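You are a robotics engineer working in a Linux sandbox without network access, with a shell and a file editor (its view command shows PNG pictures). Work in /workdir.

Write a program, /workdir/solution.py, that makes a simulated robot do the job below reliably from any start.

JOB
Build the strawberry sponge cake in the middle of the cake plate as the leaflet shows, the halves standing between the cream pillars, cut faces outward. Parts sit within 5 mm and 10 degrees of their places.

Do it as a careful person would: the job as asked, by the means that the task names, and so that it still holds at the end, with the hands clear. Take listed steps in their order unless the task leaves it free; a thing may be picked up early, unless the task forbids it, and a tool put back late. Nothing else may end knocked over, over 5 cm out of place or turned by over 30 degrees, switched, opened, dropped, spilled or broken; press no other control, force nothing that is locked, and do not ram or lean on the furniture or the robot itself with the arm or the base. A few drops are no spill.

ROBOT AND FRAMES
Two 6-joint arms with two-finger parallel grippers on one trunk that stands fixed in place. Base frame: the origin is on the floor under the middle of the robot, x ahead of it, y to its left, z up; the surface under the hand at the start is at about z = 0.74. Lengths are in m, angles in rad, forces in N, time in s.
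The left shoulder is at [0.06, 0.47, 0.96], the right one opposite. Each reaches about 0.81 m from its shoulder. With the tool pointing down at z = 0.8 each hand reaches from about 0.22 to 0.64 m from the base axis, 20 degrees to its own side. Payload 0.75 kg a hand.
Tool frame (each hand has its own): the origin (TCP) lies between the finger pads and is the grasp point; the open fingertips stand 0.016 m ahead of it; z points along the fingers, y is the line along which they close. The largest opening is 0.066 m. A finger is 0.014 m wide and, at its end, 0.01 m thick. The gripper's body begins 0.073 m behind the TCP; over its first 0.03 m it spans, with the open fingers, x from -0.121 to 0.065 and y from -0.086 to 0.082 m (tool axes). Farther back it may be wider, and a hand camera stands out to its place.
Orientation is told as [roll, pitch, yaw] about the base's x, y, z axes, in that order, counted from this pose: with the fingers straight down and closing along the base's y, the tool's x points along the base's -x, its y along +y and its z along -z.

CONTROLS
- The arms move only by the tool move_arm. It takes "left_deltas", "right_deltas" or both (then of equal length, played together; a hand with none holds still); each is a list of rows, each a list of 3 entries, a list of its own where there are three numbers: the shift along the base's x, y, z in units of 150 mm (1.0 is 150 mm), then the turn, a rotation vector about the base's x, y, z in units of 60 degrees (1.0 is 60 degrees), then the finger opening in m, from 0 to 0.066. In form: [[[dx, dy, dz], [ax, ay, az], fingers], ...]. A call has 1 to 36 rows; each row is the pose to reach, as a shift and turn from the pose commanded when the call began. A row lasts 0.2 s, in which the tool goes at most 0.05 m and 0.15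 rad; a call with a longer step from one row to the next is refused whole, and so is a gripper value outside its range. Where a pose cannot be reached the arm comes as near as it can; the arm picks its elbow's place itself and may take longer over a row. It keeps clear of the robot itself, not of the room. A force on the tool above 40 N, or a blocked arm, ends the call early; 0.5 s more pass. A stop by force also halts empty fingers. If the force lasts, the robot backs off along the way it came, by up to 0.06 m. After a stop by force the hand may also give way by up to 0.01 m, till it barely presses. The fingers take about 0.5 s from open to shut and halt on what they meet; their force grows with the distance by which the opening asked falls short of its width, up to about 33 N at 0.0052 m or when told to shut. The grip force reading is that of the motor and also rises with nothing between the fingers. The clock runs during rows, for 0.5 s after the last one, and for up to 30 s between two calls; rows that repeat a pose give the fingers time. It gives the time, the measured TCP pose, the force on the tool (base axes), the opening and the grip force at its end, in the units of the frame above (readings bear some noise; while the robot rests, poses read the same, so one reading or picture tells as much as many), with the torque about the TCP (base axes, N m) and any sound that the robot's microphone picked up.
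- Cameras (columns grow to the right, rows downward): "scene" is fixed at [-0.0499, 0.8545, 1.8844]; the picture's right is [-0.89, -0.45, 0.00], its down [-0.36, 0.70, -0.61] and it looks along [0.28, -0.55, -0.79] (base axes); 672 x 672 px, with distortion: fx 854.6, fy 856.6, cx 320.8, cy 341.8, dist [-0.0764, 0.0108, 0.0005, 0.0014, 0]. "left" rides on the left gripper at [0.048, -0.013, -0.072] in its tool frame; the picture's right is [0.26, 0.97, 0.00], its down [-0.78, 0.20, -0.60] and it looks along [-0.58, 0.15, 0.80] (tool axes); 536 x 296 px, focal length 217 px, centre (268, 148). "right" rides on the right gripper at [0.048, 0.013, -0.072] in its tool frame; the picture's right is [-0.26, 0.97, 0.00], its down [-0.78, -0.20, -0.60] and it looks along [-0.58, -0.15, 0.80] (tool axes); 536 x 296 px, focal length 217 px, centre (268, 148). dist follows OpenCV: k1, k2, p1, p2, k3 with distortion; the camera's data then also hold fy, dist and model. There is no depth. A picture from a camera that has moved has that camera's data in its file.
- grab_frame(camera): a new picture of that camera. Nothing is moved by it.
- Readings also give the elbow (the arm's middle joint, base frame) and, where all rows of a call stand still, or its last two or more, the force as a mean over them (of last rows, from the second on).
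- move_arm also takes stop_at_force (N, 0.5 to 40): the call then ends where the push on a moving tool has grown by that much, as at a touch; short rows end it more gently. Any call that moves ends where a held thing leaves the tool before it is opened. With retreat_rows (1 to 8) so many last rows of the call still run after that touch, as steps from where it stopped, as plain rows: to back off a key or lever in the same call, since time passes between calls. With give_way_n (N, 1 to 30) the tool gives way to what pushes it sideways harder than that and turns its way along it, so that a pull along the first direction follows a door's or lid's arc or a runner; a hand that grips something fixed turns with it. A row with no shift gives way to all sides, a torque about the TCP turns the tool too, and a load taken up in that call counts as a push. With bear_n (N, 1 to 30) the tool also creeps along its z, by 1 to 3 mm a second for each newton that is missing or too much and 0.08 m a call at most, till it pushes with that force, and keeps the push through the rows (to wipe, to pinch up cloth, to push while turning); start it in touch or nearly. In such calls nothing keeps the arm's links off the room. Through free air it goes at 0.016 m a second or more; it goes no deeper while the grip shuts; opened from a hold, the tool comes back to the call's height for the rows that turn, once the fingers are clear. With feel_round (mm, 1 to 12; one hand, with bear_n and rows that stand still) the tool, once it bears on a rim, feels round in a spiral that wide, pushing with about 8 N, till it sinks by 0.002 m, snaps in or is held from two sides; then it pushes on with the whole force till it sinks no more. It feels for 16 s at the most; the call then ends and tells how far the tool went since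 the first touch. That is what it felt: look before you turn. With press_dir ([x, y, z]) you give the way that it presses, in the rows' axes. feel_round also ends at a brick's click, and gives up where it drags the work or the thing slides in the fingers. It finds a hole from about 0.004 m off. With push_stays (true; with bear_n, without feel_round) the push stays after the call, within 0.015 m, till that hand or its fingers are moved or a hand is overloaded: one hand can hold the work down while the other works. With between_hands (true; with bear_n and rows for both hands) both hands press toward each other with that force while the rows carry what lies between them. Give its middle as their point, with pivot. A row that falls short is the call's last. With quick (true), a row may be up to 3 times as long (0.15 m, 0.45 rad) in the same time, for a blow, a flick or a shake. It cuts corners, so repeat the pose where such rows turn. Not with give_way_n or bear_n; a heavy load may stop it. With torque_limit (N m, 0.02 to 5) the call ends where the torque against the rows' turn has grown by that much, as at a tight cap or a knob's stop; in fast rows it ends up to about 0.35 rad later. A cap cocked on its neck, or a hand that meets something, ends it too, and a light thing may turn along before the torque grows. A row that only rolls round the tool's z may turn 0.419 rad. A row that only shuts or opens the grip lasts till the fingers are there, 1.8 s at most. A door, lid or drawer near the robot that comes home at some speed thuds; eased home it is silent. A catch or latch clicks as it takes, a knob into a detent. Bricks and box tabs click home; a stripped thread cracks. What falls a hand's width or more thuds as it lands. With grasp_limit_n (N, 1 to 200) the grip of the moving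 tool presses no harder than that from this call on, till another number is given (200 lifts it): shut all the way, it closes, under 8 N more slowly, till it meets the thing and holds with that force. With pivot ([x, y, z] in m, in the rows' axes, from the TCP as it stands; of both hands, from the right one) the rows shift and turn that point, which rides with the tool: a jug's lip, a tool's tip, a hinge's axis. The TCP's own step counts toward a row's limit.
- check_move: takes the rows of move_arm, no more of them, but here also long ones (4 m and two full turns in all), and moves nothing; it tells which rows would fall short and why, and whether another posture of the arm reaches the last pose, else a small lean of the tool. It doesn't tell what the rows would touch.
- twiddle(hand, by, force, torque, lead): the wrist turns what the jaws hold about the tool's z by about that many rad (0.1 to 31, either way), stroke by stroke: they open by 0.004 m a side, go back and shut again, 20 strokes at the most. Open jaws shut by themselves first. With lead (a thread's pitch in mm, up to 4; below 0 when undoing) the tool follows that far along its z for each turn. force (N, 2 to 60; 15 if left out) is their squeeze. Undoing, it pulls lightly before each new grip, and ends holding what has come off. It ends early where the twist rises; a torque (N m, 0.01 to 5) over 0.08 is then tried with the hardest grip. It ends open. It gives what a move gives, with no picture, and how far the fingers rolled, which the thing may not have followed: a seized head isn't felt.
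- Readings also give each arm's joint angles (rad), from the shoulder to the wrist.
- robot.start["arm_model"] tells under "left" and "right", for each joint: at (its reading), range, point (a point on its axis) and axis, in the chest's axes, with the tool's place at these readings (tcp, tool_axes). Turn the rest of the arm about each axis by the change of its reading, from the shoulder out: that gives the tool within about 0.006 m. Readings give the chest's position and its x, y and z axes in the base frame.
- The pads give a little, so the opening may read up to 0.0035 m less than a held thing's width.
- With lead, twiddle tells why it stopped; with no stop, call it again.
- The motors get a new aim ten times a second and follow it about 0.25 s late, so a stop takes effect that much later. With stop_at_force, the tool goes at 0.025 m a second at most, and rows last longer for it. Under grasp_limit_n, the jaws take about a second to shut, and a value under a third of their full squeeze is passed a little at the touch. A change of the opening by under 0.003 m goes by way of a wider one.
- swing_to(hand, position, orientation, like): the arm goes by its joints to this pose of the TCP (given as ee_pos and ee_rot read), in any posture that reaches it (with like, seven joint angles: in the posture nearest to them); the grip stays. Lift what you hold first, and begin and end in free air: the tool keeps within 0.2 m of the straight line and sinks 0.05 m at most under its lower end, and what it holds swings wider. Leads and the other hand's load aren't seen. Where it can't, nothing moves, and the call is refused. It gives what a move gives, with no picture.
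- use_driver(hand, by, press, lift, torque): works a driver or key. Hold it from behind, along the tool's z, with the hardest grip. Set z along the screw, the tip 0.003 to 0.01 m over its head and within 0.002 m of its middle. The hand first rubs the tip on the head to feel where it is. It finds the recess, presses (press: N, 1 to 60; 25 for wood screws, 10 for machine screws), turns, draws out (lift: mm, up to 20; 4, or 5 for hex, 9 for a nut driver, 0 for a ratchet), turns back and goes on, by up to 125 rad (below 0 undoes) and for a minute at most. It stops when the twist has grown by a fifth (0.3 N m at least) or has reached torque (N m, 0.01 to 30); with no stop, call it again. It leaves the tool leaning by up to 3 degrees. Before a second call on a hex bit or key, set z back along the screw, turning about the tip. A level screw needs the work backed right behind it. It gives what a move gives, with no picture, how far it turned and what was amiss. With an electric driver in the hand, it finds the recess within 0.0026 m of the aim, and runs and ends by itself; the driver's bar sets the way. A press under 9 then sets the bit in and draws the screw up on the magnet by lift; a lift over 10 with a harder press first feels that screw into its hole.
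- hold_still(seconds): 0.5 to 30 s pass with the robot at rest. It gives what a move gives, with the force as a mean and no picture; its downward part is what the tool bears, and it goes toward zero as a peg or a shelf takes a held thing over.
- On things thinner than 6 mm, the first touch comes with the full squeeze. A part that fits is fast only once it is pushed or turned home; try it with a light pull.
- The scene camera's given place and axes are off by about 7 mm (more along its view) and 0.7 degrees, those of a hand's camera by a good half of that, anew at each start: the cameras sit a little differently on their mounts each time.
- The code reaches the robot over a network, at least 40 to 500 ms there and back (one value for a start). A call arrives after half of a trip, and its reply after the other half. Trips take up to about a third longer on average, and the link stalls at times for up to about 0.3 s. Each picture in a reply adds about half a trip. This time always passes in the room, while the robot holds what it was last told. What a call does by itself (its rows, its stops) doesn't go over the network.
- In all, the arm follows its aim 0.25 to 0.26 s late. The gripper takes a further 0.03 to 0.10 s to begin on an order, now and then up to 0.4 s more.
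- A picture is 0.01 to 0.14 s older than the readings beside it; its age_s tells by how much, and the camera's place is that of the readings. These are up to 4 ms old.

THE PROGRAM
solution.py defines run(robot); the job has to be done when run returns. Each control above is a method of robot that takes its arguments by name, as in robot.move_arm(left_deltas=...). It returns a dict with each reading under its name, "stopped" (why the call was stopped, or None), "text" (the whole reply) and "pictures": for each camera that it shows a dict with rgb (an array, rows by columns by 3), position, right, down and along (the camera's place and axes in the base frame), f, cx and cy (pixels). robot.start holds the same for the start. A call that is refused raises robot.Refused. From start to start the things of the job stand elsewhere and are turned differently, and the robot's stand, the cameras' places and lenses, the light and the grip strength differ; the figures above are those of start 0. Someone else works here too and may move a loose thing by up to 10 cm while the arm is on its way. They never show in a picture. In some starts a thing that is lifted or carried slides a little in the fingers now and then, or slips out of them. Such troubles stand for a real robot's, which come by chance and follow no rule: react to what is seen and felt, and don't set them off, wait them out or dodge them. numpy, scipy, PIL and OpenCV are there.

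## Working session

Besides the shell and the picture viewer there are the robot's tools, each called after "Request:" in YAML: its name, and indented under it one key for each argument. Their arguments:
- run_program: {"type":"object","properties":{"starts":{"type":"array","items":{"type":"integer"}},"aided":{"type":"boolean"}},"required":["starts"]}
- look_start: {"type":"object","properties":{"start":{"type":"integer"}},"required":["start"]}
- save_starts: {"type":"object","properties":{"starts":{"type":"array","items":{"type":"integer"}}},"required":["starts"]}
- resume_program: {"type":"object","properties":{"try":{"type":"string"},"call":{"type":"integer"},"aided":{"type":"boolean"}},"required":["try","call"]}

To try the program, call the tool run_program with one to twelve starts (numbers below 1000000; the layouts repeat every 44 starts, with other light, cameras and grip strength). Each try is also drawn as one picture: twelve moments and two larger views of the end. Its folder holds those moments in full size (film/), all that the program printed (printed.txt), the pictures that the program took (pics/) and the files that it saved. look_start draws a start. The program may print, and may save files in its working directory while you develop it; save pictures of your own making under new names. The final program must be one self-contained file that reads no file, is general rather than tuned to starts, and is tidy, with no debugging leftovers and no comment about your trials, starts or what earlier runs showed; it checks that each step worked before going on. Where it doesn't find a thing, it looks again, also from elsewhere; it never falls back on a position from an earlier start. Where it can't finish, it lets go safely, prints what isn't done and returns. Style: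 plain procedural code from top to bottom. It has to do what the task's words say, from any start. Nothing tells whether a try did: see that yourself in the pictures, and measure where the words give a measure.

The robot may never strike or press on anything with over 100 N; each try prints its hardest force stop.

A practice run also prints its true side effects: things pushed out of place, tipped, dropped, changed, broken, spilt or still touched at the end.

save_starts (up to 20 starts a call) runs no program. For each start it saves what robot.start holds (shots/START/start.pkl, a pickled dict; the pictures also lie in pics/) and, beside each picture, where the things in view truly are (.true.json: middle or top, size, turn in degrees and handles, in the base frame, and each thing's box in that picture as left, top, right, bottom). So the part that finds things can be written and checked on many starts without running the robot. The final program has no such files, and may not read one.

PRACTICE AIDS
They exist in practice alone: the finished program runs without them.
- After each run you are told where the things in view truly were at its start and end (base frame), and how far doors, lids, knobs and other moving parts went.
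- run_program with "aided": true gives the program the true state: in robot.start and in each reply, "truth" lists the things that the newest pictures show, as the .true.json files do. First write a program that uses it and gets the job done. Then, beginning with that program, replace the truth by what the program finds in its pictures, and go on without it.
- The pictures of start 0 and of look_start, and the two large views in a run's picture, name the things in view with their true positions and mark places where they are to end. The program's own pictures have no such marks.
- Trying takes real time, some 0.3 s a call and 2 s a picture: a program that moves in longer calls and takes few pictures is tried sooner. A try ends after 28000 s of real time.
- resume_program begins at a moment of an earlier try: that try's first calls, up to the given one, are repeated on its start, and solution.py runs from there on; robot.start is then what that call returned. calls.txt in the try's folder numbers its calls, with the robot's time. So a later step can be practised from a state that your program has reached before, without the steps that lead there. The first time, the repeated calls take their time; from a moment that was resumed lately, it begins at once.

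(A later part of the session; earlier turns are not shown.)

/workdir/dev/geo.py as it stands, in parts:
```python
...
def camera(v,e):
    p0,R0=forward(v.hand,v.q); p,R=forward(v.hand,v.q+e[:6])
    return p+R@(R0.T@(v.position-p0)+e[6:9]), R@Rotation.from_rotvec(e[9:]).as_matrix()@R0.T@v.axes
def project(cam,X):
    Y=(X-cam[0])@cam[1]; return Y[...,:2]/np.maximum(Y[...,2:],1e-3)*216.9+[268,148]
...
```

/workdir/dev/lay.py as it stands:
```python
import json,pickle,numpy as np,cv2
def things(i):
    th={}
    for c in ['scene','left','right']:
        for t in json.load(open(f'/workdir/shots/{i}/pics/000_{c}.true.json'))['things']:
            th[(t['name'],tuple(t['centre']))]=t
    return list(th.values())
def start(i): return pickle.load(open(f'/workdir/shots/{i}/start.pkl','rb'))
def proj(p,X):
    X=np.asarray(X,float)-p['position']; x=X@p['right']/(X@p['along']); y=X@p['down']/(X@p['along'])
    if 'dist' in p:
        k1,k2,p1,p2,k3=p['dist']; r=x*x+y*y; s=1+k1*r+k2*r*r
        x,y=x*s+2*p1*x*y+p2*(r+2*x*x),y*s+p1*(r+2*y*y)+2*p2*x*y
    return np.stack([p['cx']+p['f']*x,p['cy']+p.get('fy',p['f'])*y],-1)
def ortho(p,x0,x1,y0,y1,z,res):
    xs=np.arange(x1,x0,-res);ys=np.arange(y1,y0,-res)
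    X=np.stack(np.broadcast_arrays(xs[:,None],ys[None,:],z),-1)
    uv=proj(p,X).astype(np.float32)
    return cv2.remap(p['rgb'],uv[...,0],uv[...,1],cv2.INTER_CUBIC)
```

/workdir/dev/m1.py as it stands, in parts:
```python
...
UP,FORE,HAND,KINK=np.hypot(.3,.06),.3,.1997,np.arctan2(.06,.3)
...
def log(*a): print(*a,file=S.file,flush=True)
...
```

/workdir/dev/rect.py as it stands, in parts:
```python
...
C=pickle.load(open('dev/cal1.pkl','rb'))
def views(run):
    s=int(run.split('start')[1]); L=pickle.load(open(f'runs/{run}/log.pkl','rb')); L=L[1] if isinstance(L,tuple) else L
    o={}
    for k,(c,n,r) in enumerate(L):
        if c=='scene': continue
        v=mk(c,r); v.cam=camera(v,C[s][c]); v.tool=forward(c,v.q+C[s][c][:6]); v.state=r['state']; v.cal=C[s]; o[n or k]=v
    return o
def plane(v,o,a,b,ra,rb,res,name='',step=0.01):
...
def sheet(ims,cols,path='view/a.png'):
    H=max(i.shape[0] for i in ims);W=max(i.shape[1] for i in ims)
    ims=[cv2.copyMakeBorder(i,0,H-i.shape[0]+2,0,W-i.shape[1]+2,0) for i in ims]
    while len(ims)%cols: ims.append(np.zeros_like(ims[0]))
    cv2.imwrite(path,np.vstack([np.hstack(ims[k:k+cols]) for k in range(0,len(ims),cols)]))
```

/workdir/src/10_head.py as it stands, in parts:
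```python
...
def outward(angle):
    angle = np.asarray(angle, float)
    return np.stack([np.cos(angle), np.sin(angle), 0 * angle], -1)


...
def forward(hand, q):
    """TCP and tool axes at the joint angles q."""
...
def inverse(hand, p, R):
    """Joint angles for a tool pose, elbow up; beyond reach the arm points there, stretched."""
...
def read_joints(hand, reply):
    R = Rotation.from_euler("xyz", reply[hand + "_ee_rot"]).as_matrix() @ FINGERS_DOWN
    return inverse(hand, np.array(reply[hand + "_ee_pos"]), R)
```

View /workdir/view/a.png

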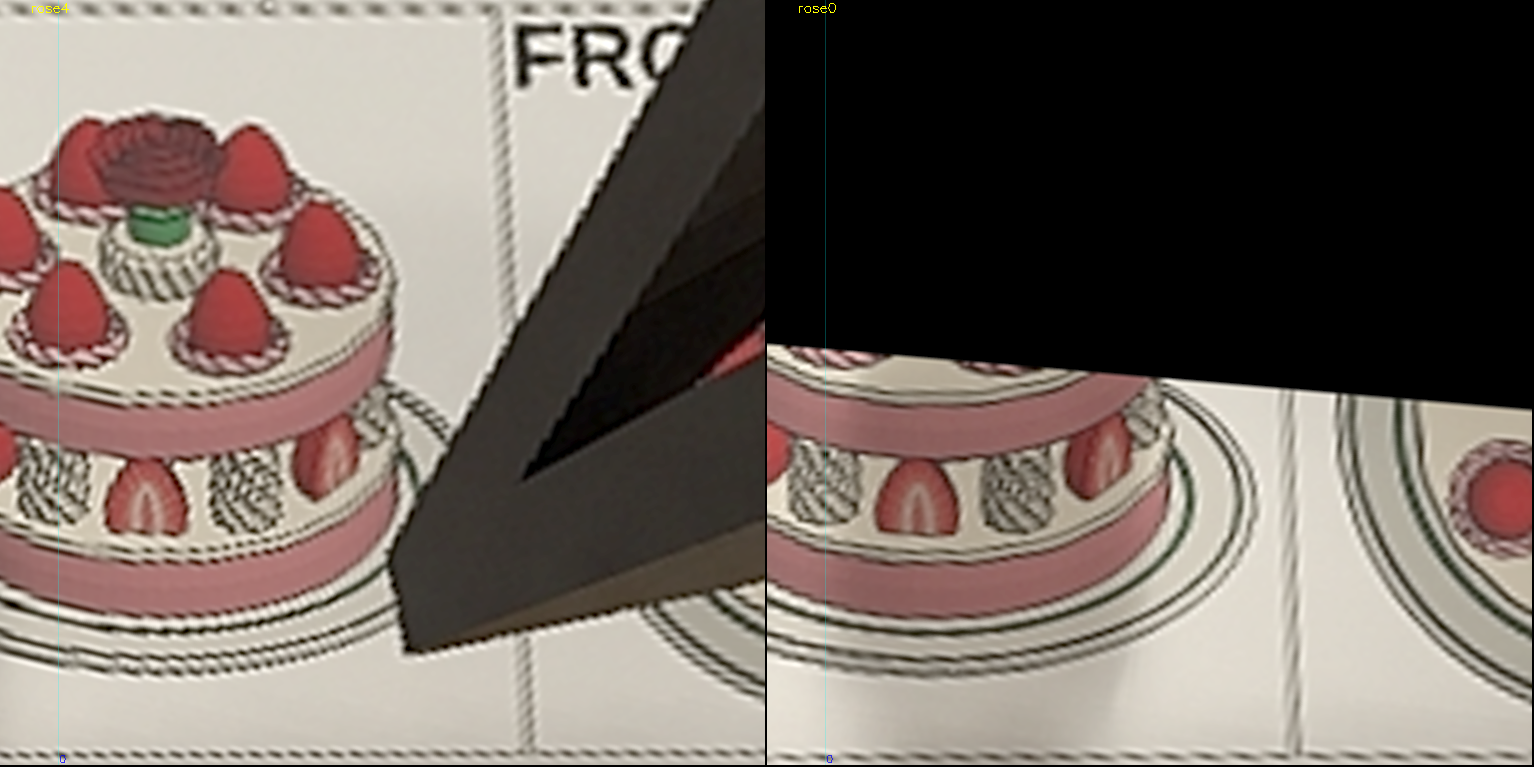

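```bash
cd /workdir && cat > /tmp/t.py <<'E'
exec(open('dev/rect.py').read())
from scipy.optimize import minimize
A=views('011_start5')
L=pickle.load(open('runs/004_start5/log.pkl','rb')); L=L[1] if isinstance(L,tuple) else L
v0=A['rose4']; p0,R0=forward('right',v0.q); Mp=R0.T@(v0.position-p0); MR=R0.T@v0.axes
for c,n,r in L:
    if n in('leaf6','rose1'):
        p=r['pictures'][c]; ax=np.array([p['right'],p['down'],p['along']]).T; R=ax@MR.T
        v=Record(hand=c,q=inverse(c,p['position']-R@Mp,R),position=p['position'],axes=ax,rgb=p['rgb']); v.cam=camera(v,C[5][c]); A['old'+n]=v
up=np.array([np.sin(.45),0,np.cos(.45)]); out=[]
def circ(r,z,a0=0,a1=2*np.pi,c=(0,0)): a=np.linspace(a0,a1,120); return np.stack([c[0]+r*np.cos(a),c[1]+r*np.sin(a),z+0*a],-1)
def pr(x,X): return np.stack([x[0]+x[2]*X[:,0],x[1]-x[3]*X[:,1]-x[4]*X[:,2]],-1)+np.outer(X[:,0],[0,x[5]])
for k in ('oldrose1','rose4'):
    im=plane(A[k],[.5955,0.01,.74],-np.eye(3)[1],up,(-.05,.085),(0.015,0.13),.00015,'',10)
    g=cv2.GaussianBlur(im[...,2].astype(np.float32),(0,0),2); g=np.clip(g-cv2.GaussianBlur(g,(0,0),8),-30,30)
    X=np.vstack([circ(.0869,0,np.pi,1.9*np.pi),circ(.1037,0,.9*np.pi,1.9*np.pi),circ(.11,0,.9*np.pi,1.9*np.pi)])
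    f=lambda x:map_coordinates(g,pr([*x[:4],0,x[4]],X).T[::-1],order=1).mean()
    best=min((minimize(f,[a,b,s,s*e,0],method='Powell') for a in(440,450) for b in(515,525,535) for s in(3350,3400) for e in(.5,.53)),key=lambda r:r.fun); x=best.x
    x=[*x[:4],np.sqrt(x[2]**2-x[3]**2),x[4]]; print(k,np.round(x),np.degrees(np.arcsin(x[3]/x[2])),best.fun)
    def draw(X,col): cv2.polylines(im,[(pr(x,X)*16).astype(np.int32)],False,col,1,cv2.LINE_AA,4)
    for r,z in ((.0869,0),(.1037,0),(.11,0),(.08,.03),(.08,.094)): draw(circ(r,z),(255,255,0))
    az=np.radians(-93.5)
    for j in range(6):
        a=az+j*SIXTH; draw(circ(.0115,.03,c=.064*outward(a+SIXTH/2)),(255,0,0)); draw(circ(.0178,.097,c=.056*outward(a+SIXTH/2)),(255,0,0))
        if j in(0,1,5):
            prof=np.array([(-.011,0),(-.0135,.005),(-.014,.01),(-.0125,.017),(-.008,.026),(0,.032),(.008,.026),(.0125,.017),(.014,.01),(.0135,.005),(.011,0),(-.011,0)])
            draw(0.068*outward(a)+prof[:,:1]*outward(a+np.pi/2)+(prof[:,1:]+.03)*UP,(0,255,0))
    out.append(im)
sheet(out,2)
E
python /tmp/t.py
```

```text
oldrose1 [ 449.  471. 3489. 2055. 2820.   40.] 36.08833372460891 -20.10448
rose4 [ 454.  498. 3313. 1765. 2804.   -2.] 32.18123291336366 -24.642984
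```

View /workdir/view/a.png

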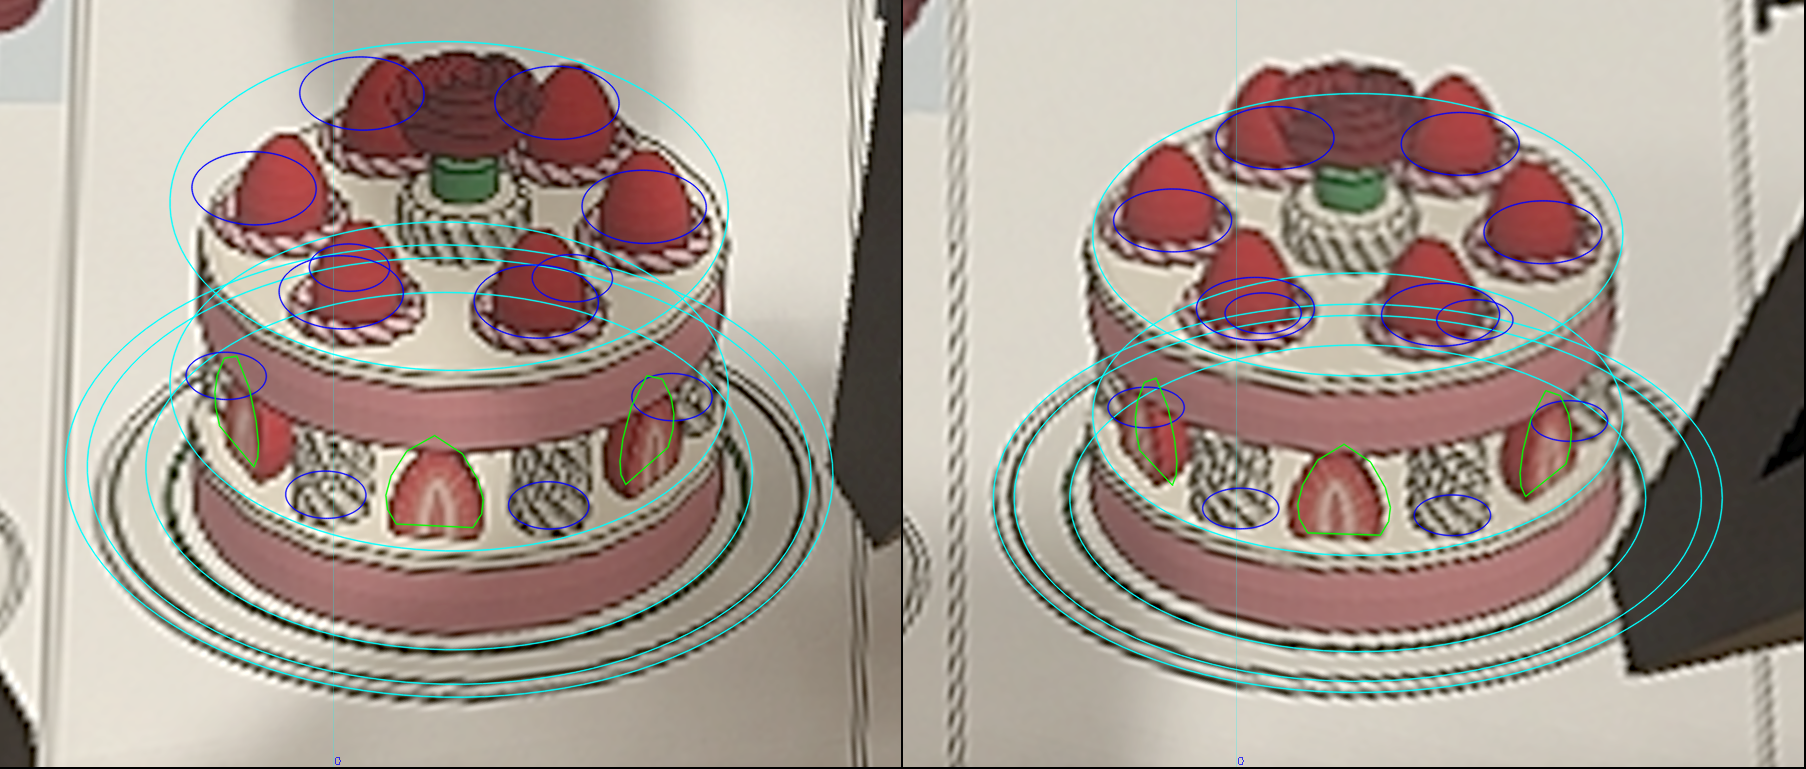

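```bash
cd /workdir && cat > /tmp/t.py <<'E'
exec(open('dev/rect.py').read())
B=views('011_start49');D=views('011_start93');G=views('009_start5');A=views('011_start5')
FINGER=np.array([(x,y,z) for z,xs,ys in [(0.017,(-.003,.003),(0,.004)),(0,(-.009,.009),(0,.011)),(-.03,(-.02,.019),(0,.021)),(-.048,(-.028,.027),(0.002,.026)),(-.06,(-.028,.027),(0.004,.026))] for x in xs for y in ys])
ims=[]
for v,h in [(B['h00'],0),(B['sp0'],0),(D['b00'],0),(A['rose0'],0),(D['pk4'],0),(B['h02'],0),(G['g1'],'left'),(G['g3'],'left'),(G['g0'],'left')]:
    im=(255*(v.rgb[:,:,::-1]/255.)**0.6).astype(np.uint8)
    p,R=v.tool if not h else forward(h,read_joints(h,v.state)+v.cal[h][:6]); w=v.opening if not h else v.state[h+'_gripper_width']
    for s in(1,-1):
        u=project(v.cam,p+((FINGER+[0,w/2,0])*[1,s,1])@R.T)
        cv2.polylines(im,[cv2.convexHull((u*16).astype(np.int32))],True,(0,255,0),1,cv2.LINE_AA,4)
    ims.append(im)
sheet(ims,3)
E
python /tmp/t.py
```

```text
(no output)
```

View /workdir/view/a.png

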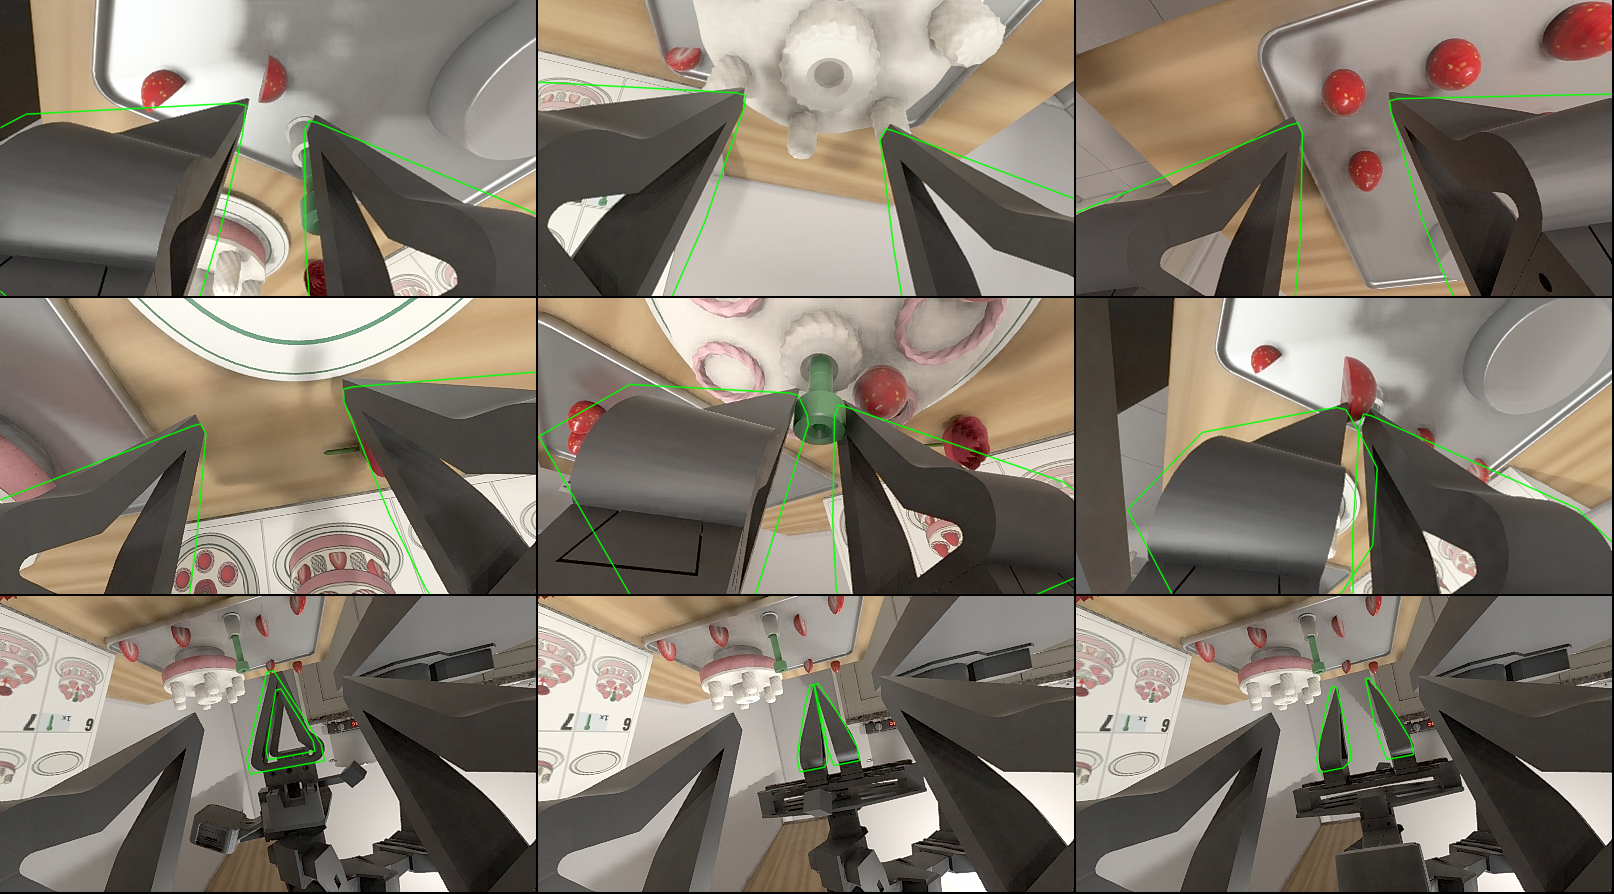

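```bash
cd /workdir && sed -n '/^def run/,$p' runs/008_start25/solution.py | cut -c1-200; cut -c1-150 runs/008_start25/printed.txt | tail -22; python - <<'E'
import sys
sys.path.insert(0,'dev')
from lay import *
for i in range(34):
    T=things(i); g=lambda n:[np.array(t['centre'][:2]) for t in T if t['name']==n]
    p,a,b=g('cake plate'),g('pillared sponge'),g('nested sponge')
    if not(p and a and b): print(i,'missing',p,a,b); continue
    p,a,b=p[0],a[0],b[0]; D=lambda p:(round(float(np.hypot(p[0]-.06,p[1]-.47)),2),round(float(np.hypot(p[0]-.06,p[1]+.47)),2))
    q=np.array([a[0]-0.29+0.115,np.clip(0.0,b[1]+0.26,a[1]-0.26)])
    print(i,'plate',p,'D',*D(p),'| pil',a,'nest',b,'| pulled',q.round(2),*D(q),'halves',sorted(D(h)[0] for h in g('strawberry half'))[-2:])
E
```

```text
def run(robot):
    init(robot)
    out=[]; rng=np.random.default_rng(2)
    cmd={h:[pose(h)[0].copy(),deg(0,0,0)] for h in SHOULDER}
    def mv(tag,T,n,hold=0):
        a={}
        for h in SHOULDER:
            p,R=T[h]; d=np.array(p)-cmd[h][0]; w=Rot.from_matrix(R@cmd[h][1].T).as_rotvec()
            n=max(n,int(max(np.linalg.norm(d)/0.045,np.linalg.norm(w)/0.14))+1)
        for h in SHOULDER:
            p,R=T[h]; d=np.array(p)-cmd[h][0]; w=Rot.from_matrix(R@cmd[h][1].T).as_rotvec()
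            rr=[[list(d*k/n/0.15),list(w*k/n/(np.pi/3)),0.04] for k in range(1,n+1)]
            a[h+'_deltas']=rr+[rr[-1]]*hold; cmd[h]=[np.array(p),R]
        keep(robot.move_arm(**a)); out.append((tag,dict(cmd),{k:v for k,v in S.last.items() if k not in('pictures',)}))
    for i in range(12):
        while True:
            r=rng.uniform(0.28,0.66); az=rng.uniform(-0.3,0.1); t=rng.uniform(0,45)
            p=SHOULDER['left']+[r*np.cos(az),r*np.sin(az),rng.uniform(-0.06,-0.03)]; R=deg(0,-t,np.degrees(az)+rng.uniform(-60,60))
            q=ik('left',p,R)
            if 0.6<q[2]<2.4 and 0.4<q[4]<2 and p[0]<0.66: break
        Q={'left':q,'right':q*[-1,1,1,-1,1,-1]}
        mv('big',{h:fk(h,Q[h]) for h in Q},3)
        s=rng.choice([-1,1],6)*np.array([0.03,0.035,0.06,0.07,0.07,0.07])
        for tag,k,n in (('pre',-1,3),('slow',0,6),('slow',1,6),('slow',0,6),('fast',-1,1),('fast',0.5,2)):
            mv(tag,{h:fk(h,Q[h]+k*s) for h in Q},n)
    pickle.dump((out,{k:v for k,v in robot.start.items() if k!='pictures'}),open('out.pkl','wb'))
0 plate [0.454 0.   ] D 0.61 0.61 | pil [0.585 0.365] nest [ 0.566 -0.278] | pulled [0.41 0.  ] 0.59 0.59 halves [0.44, 0.58]
1 plate [ 0.49  -0.031] D 0.66 0.61 | pil [0.585 0.265] nest [ 0.58  -0.383] | pulled [0.41 0.  ] 0.59 0.59 halves [0.47, 0.6]
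2 plate [0.487 0.009] D 0.63 0.64 | pil [0.585 0.315] nest [ 0.573 -0.268] | pulled [0.41 0.  ] 0.59 0.59 halves [0.43, 0.43]
3 plate [0.399 0.007] D 0.57 0.59 | pil [0.535 0.315] nest [ 0.535 -0.295] | pulled [0.36 0.  ] 0.56 0.56 halves [0.47, 0.67]
4 plate [0.517 0.064] D 0.61 0.7 | pil [0.635 0.365] nest [ 0.629 -0.233] | pulled [0.46 0.03] 0.6 0.64 halves [0.47, 0.61]
5 plate [0.367 0.014] D 0.55 0.57 | pil [0.485 0.315] nest [ 0.465 -0.261] | pulled [0.31 0.  ] 0.53 0.53 halves [0.49, 0.57]
6 plate [ 0.489 -0.058] D 0.68 0.59 | pil [0.618 0.251] nest [ 0.622 -0.346] | pulled [ 0.44 -0.01] 0.61 0.6 halves [0.6, 0.64]
7 plate [ 0.451 -0.014] D 0.62 0.6 | pil [0.573 0.306] nest [ 0.585 -0.295] | pulled [0.4 0. ] 0.58 0.58 halves [0.54, 0.69]
8 plate [ 0.483 -0.058] D 0.68 0.59 | pil [0.585 0.215] nest [ 0.568 -0.369] | pulled [ 0.41 -0.05] 0.62 0.55 halves [0.52, 0.53]
9 plate [0.498 0.092] D 0.58 0.71 | pil [0.585 0.365] nest [ 0.572 -0.236] | pulled [0.41 0.02] 0.57 0.61 halves [0.42, 0.48]
10 plate [0.457 0.016] D 0.6 0.63 | pil [0.585 0.315] nest [ 0.563 -0.322] | pulled [0.41 0.  ] 0.59 0.59 halves [0.39, 0.43]
11 plate [0.42 0.01] D 0.58 0.6 | pil [0.535 0.315] nest [ 0.535 -0.295] | pulled [0.36 0.  ] 0.56 0.56 halves [0.4, 0.65]
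12 plate [0.551 0.045] D 0.65 0.71 | pil [0.585 0.365] nest [ 0.585 -0.245] | pulled [0.41 0.02] 0.57 0.6 halves [0.43, 0.62]
13 plate [0.462 0.049] D 0.58 0.66 | pil [0.585 0.315] nest [ 0.585 -0.295] | pulled [0.41 0.  ] 0.59 0.59 halves [0.52, 0.64]
14 plate [ 0.566 -0.002] D 0.69 0.69 | pil [0.685 0.315] nest [ 0.682 -0.287] | pulled [0.51 0.  ] 0.65 0.65 halves [0.52, 0.71]
15 plate [0.626 0.067] D 0.69 0.78 | pil [0.671 0.364] nest [ 0.675 -0.254] | pulled [0.5  0.01] 0.64 0.65 halves [0.5, 0.58]
16 plate [ 0.426 -0.096] D 0.67 0.52 | pil [0.566 0.211] nest [ 0.573 -0.389] | pulled [ 0.39 -0.05] 0.62 0.54 halves [0.5, 0.61]
17 plate [ 0.51  -0.104] D 0.73 0.58 | pil [0.623 0.199] nest [ 0.628 -0.4  ] | pulled [ 0.45 -0.06] 0.66 0.56 halves [0.52, 0.57]
18 plate [ 0.456 -0.035] D 0.64 0.59 | pil [0.469 0.27 ] nest [ 0.485 -0.345] | pulled [0.29 0.  ] 0.53 0.53 halves [0.39, 0.52]
19 plate [ 0.5   -0.057] D 0.69 0.6 | pil [0.635 0.265] nest [ 0.623 -0.367] | pulled [0.46 0.  ] 0.62 0.62 halves [0.52, 0.62]
20 plate [0.497 0.104] D 0.57 0.72 | pil [0.585 0.415] nest [ 0.571 -0.244] | pulled [0.41 0.02] 0.57 0.6 halves [0.54, 0.67]
21 plate [ 0.536 -0.024] D 0.69 0.65 | pil [0.635 0.265] nest [ 0.623 -0.337] | pulled [0.46 0.  ] 0.62 0.62 halves [0.53, 0.6]
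22 plate [0.428 0.011] D 0.59 0.61 | pil [0.535 0.315] nest [ 0.52  -0.342] | pulled [0.36 0.  ] 0.56 0.56 halves [0.61, 0.66]
23 plate [ 0.547 -0.083] D 0.74 0.62 | pil [0.585 0.265] nest [ 0.569 -0.355] | pulled [0.41 0.  ] 0.59 0.59 halves [0.44, 0.51]
24 plate [ 0.563 -0.029] D 0.71 0.67 | pil [0.635 0.265] nest [ 0.625 -0.349] | pulled [0.46 0.  ] 0.62 0.62 halves [0.49, 0.52]
25 plate [0.613 0.052] D 0.69 0.76 | pil [0.685 0.365] nest [ 0.685 -0.245] | pulled [0.51 0.02] 0.64 0.66 halves [0.51, 0.57]
26 plate [ 0.588 -0.021] D 0.72 0.69 | pil [0.619 0.27 ] nest [ 0.619 -0.316] | pulled [0.44 0.  ] 0.61 0.61 halves [0.48, 0.63]
27 plate [0.473 0.024] D 0.61 0.64 | pil [0.535 0.365] nest [ 0.53  -0.267] | pulled [0.36 0.  ] 0.56 0.56 halves [0.52, 0.62]
28 plate [0.605 0.079] D 0.67 0.77 | pil [0.685 0.415] nest [ 0.674 -0.238] | pulled [0.51 0.02] 0.63 0.67 halves [0.65, 0.68]
29 plate [ 0.518 -0.119] D 0.75 0.58 | pil [0.635 0.215] nest [ 0.633 -0.398] | pulled [ 0.46 -0.05] 0.65 0.58 halves [0.67, 0.73]
30 plate [ 0.545 -0.072] D 0.73 0.63 | pil [0.685 0.265] nest [ 0.673 -0.36 ] | pulled [0.51 0.  ] 0.65 0.65 halves [0.55, 0.69]
31 plate [0.509 0.035] D 0.63 0.68 | pil [0.585 0.365] nest [ 0.571 -0.282] | pulled [0.41 0.  ] 0.59 0.59 halves [0.43, 0.5]
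32 plate [0.535 0.04 ] D 0.64 0.7 | pil [0.585 0.315] nest [ 0.58  -0.266] | pulled [0.41 0.  ] 0.59 0.59 halves [0.42, 0.43]
33 plate [ 0.495 -0.033] D 0.67 0.62 | pil [0.585 0.265] nest [ 0.585 -0.345] | pulled [0.41 0.  ] 0.59 0.59 halves [0.49, 0.59]
```

```bash
cd /workdir && sed -n '/^def run/,$p' runs/007_start5/solution.py | cut -c1-220 | head -30; cut -c1-130 runs/007_start5/printed.txt | tail -32 | head -24
cat > /tmp/t.py <<'E'
exec(open('dev/rect.py').read())
A=views('011_start5');B=views('011_start49');D=views('011_start93')
ims=[]
for v in (D['b04'],D['pk7'],A['rose3'],B['h14'],A['half2'],D['b14']):
    r=cv2.GaussianBlur(v.red,(0,0),0.7); im=np.zeros(r.shape+(3,),np.uint8)+128
    for t,c in((.25,(200,200,255)),(.5,(255,0,255)),(.75,(0,160,255)),(1.0,(0,0,255))): im[r>t]=c
    im[r<-.25]=(150,255,150); im[r<-.45]=(0,150,0)
    ims.append(im)
sheet(ims,3)
E
python /tmp/t.py
```

```text
def run(robot):
    init(robot)
    out=[]
    h='left'
    cmd=[pose(h)[0].copy(),deg(0,0,0)]
    def mv(tag,p,R,n,hold=0,**kw):
        d=np.array(p)-cmd[0]; w=Rot.from_matrix(R@cmd[1].T).as_rotvec()
        rr=[[list(d*k/n/0.15),list(w*k/n/(np.pi/3)),0.04] for k in range(1,n+1)]
        keep(robot.move_arm(left_deltas=rr+[rr[-1]]*hold,**kw)); cmd[:]=np.array(p),R; rec(tag)
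    def rec(tag):
        q,Q=pose(h); out.append((tag,S.last['clock'],cmd[0].copy(),(q-cmd[0])*1e3,np.degrees(Rot.from_matrix(Q@cmd[1].T).as_rotvec()),S.last[h+'_contact_force'],S.last[h+'_joint angles']))
    go('right',[0.2,-0.55,1.05],deg(0,0,0))
    for P,R in ((np.array([0.48,0.0,0.85]),deg(0,-30,-48)),(np.array([0.36,0.35,0.82]),deg(0,0,0))):
        mv('big',P+[0,0,0.05],R,10)
        for i in range(3): keep(robot.hold_still(seconds=0.5)); rec('hold')
        for i in range(4): mv('zero',cmd[0],R,1)
        mv('down',P,R,10)
        for i in range(2): keep(robot.hold_still(seconds=1)); rec('hold')
        for i in range(2): mv('zero5',cmd[0],R,5)
        for ax in range(3):
            for s in (1,1,1,1,-1,-1,-1,-1): mv('xyz'[ax]+'%+d'%s,cmd[0]+np.eye(3)[ax]*0.001*s,R,1)
        for i in range(3):
            mv('up',P+[0,0,0.03],R,3); mv('dn3',P,R,3)
            mv('up',P+[0,0,0.03],R,3); mv('dn12',P,R,12)
    pickle.dump(out,open('out.pkl','wb'))
go right [ 0.2  -0.55  1.05] err [-1.9  0.5  7.8] rot [ 1.4 -0.1 -0.2] F [-2.8, 2.7, -6.5] w 0.0662 0.1 None [] t 3.7 3.85
```

View /workdir/view/a.png

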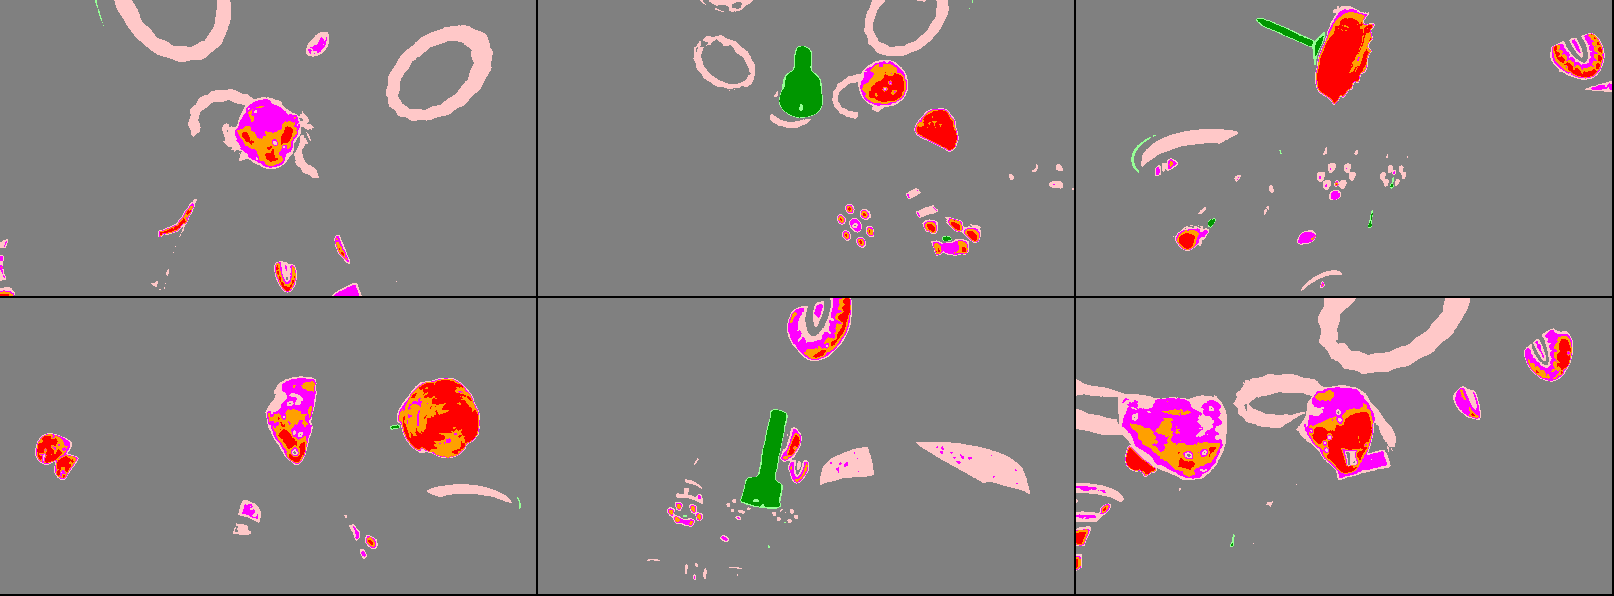

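```bash
cd /workdir && ls . dev src runs view | head -150 && cat src/10_head.py
```

```text
.:
dev
pics
runs
shots
solution.py
src
start0
view

dev:
arm0.py
base0.py
bundle.py
c1.py
c2.py
c3.py
cal0.pkl
cal1.pkl
cal_006_start49.pkl
cal_006_start5.pkl
cal_006_start93.pkl
e1.py
e2.py
geo.py
kin.py
l1.py
l2.py
lay.py
m1.py
mont.py
overview.py
p1.py
p2.py
p3.py
p4.py
p5.py
plot.py
rect.py

runs:
002_start1
003_start2
004_start5
006_start49
006_start5
006_start93
007_start5
008_start15
008_start25
009_start5
010_start5
011_start49
011_start5
011_start93

src:
10_head.py

view:
a.png
b.png
c.png
leaf1.png
leaf2.png
leaf3.png
leaf4.png
leaf5.png
leaf6.png
"""Builds the strawberry sponge cake of the leaflet with two arms and their hand cameras."""
from types import SimpleNamespace as Record

import cv2
import numpy as np
from scipy.ndimage import gaussian_filter1d, map_coordinates
from scipy.optimize import least_squares
from scipy.spatial.transform import Rotation

UP = np.array([0.0, 0.0, 1.0])
SIXTH = np.pi / 3

# The robot. Joints: waist, shoulder, elbow, forearm roll, wrist pitch, wrist roll.
HANDS = ("left", "right")
SIDE = {"left": 1, "right": -1}
SHOULDER = {hand: np.array([0.06, 0.47 * SIDE[hand], 0.96]) for hand in HANDS}
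UPPER_ARM, FOREARM, WRIST, KINK = np.hypot(0.3, 0.06), 0.3, 0.1997, np.arctan2(0.06, 0.3)
REACH = 0.592
JOINT_LOW = np.array([-2.6, -1.2, 0.5, -2.6, 0.25, -2.95])
JOINT_HIGH = np.array([2.6, 1.2, 2.7, 2.6, 2.12, 2.95])
FINGERS_DOWN = np.diag([-1.0, 1.0, -1.0])
WIDEST = 0.066

world = Record()


class Unfinished(Exception):
    """A step of the job cannot be done."""


# ---------------------------------------------------------------- kinematics

def turn(axis, angle):
    """Rotation matrices about axis 0, 1 or 2."""
    angle = np.asarray(angle, float)
    i, j = (axis + 1) % 3, (axis + 2) % 3
    R = np.zeros(angle.shape + (3, 3))
    R[..., axis, axis] = 1
    R[..., i, i] = R[..., j, j] = np.cos(angle)
    R[..., j, i] = np.sin(angle)
    R[..., i, j] = -np.sin(angle)
    return R


def attitude(heading, tilt, roll=0.0):
    """Tool axes: the fingers lean by tilt from straight down toward the heading."""
    return turn(2, heading) @ turn(1, -np.asarray(tilt)) @ turn(0, roll) @ FINGERS_DOWN


def wrap(angle, period=2 * np.pi):
    return (angle + period / 2) % period - period / 2


def length(v):
    return np.linalg.norm(v, axis=-1)


def unit(v):
    return v / np.maximum(length(v), 1e-12)[..., None]


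def outward(angle):
    angle = np.asarray(angle, float)
    return np.stack([np.cos(angle), np.sin(angle), 0 * angle], -1)


def bearing(v):
    return np.arctan2(v[..., 1], v[..., 0])


def forward(hand, q):
    """TCP and tool axes at the joint angles q."""
    waist = turn(2, q[..., 0])
    upper = waist @ turn(1, q[..., 1] + KINK)
    fore = waist @ turn(1, q[..., 1] + q[..., 2])
    R = fore @ turn(2, q[..., 3]) @ turn(1, q[..., 4]) @ turn(2, q[..., 5])
    return SHOULDER[hand] + UPPER_ARM * upper[..., 2] + FOREARM * fore[..., 2] + WRIST * R[..., 2], R


def inverse(hand, p, R):
    """Joint angles for a tool pose, elbow up; beyond reach the arm points there, stretched."""
    wrist = p - WRIST * R[..., 2] - SHOULDER[hand]
    bend = np.arccos(np.clip((length(wrist) ** 2 - UPPER_ARM ** 2 - FOREARM ** 2) / (2 * UPPER_ARM * FOREARM), -1, 1))
    waist, elbow = bearing(wrist), bend + KINK
    shoulder = (np.arctan2(length(wrist[..., :2]), wrist[..., 2]) - KINK
                - np.arctan2(FOREARM * np.sin(bend), UPPER_ARM + FOREARM * np.cos(bend)))
    M = np.swapaxes(turn(2, waist) @ turn(1, shoulder + elbow), -1, -2) @ R
    return np.stack([waist, shoulder, elbow, np.arctan2(M[..., 1, 2], M[..., 0, 2]),
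                     np.arccos(np.clip(M[..., 2, 2], -1, 1)), np.arctan2(M[..., 2, 1], -M[..., 2, 0])], -1)


def reachable(hand, p, R):
    q = inverse(hand, p, R)
    return ((length(p - WRIST * R[..., 2] - SHOULDER[hand]) < REACH)
            & (q > JOINT_LOW).all(-1) & (q < JOINT_HIGH).all(-1))


def read_joints(hand, reply):
    R = Rotation.from_euler("xyz", reply[hand + "_ee_rot"]).as_matrix() @ FINGERS_DOWN
    return inverse(hand, np.array(reply[hand + "_ee_pos"]), R)
```

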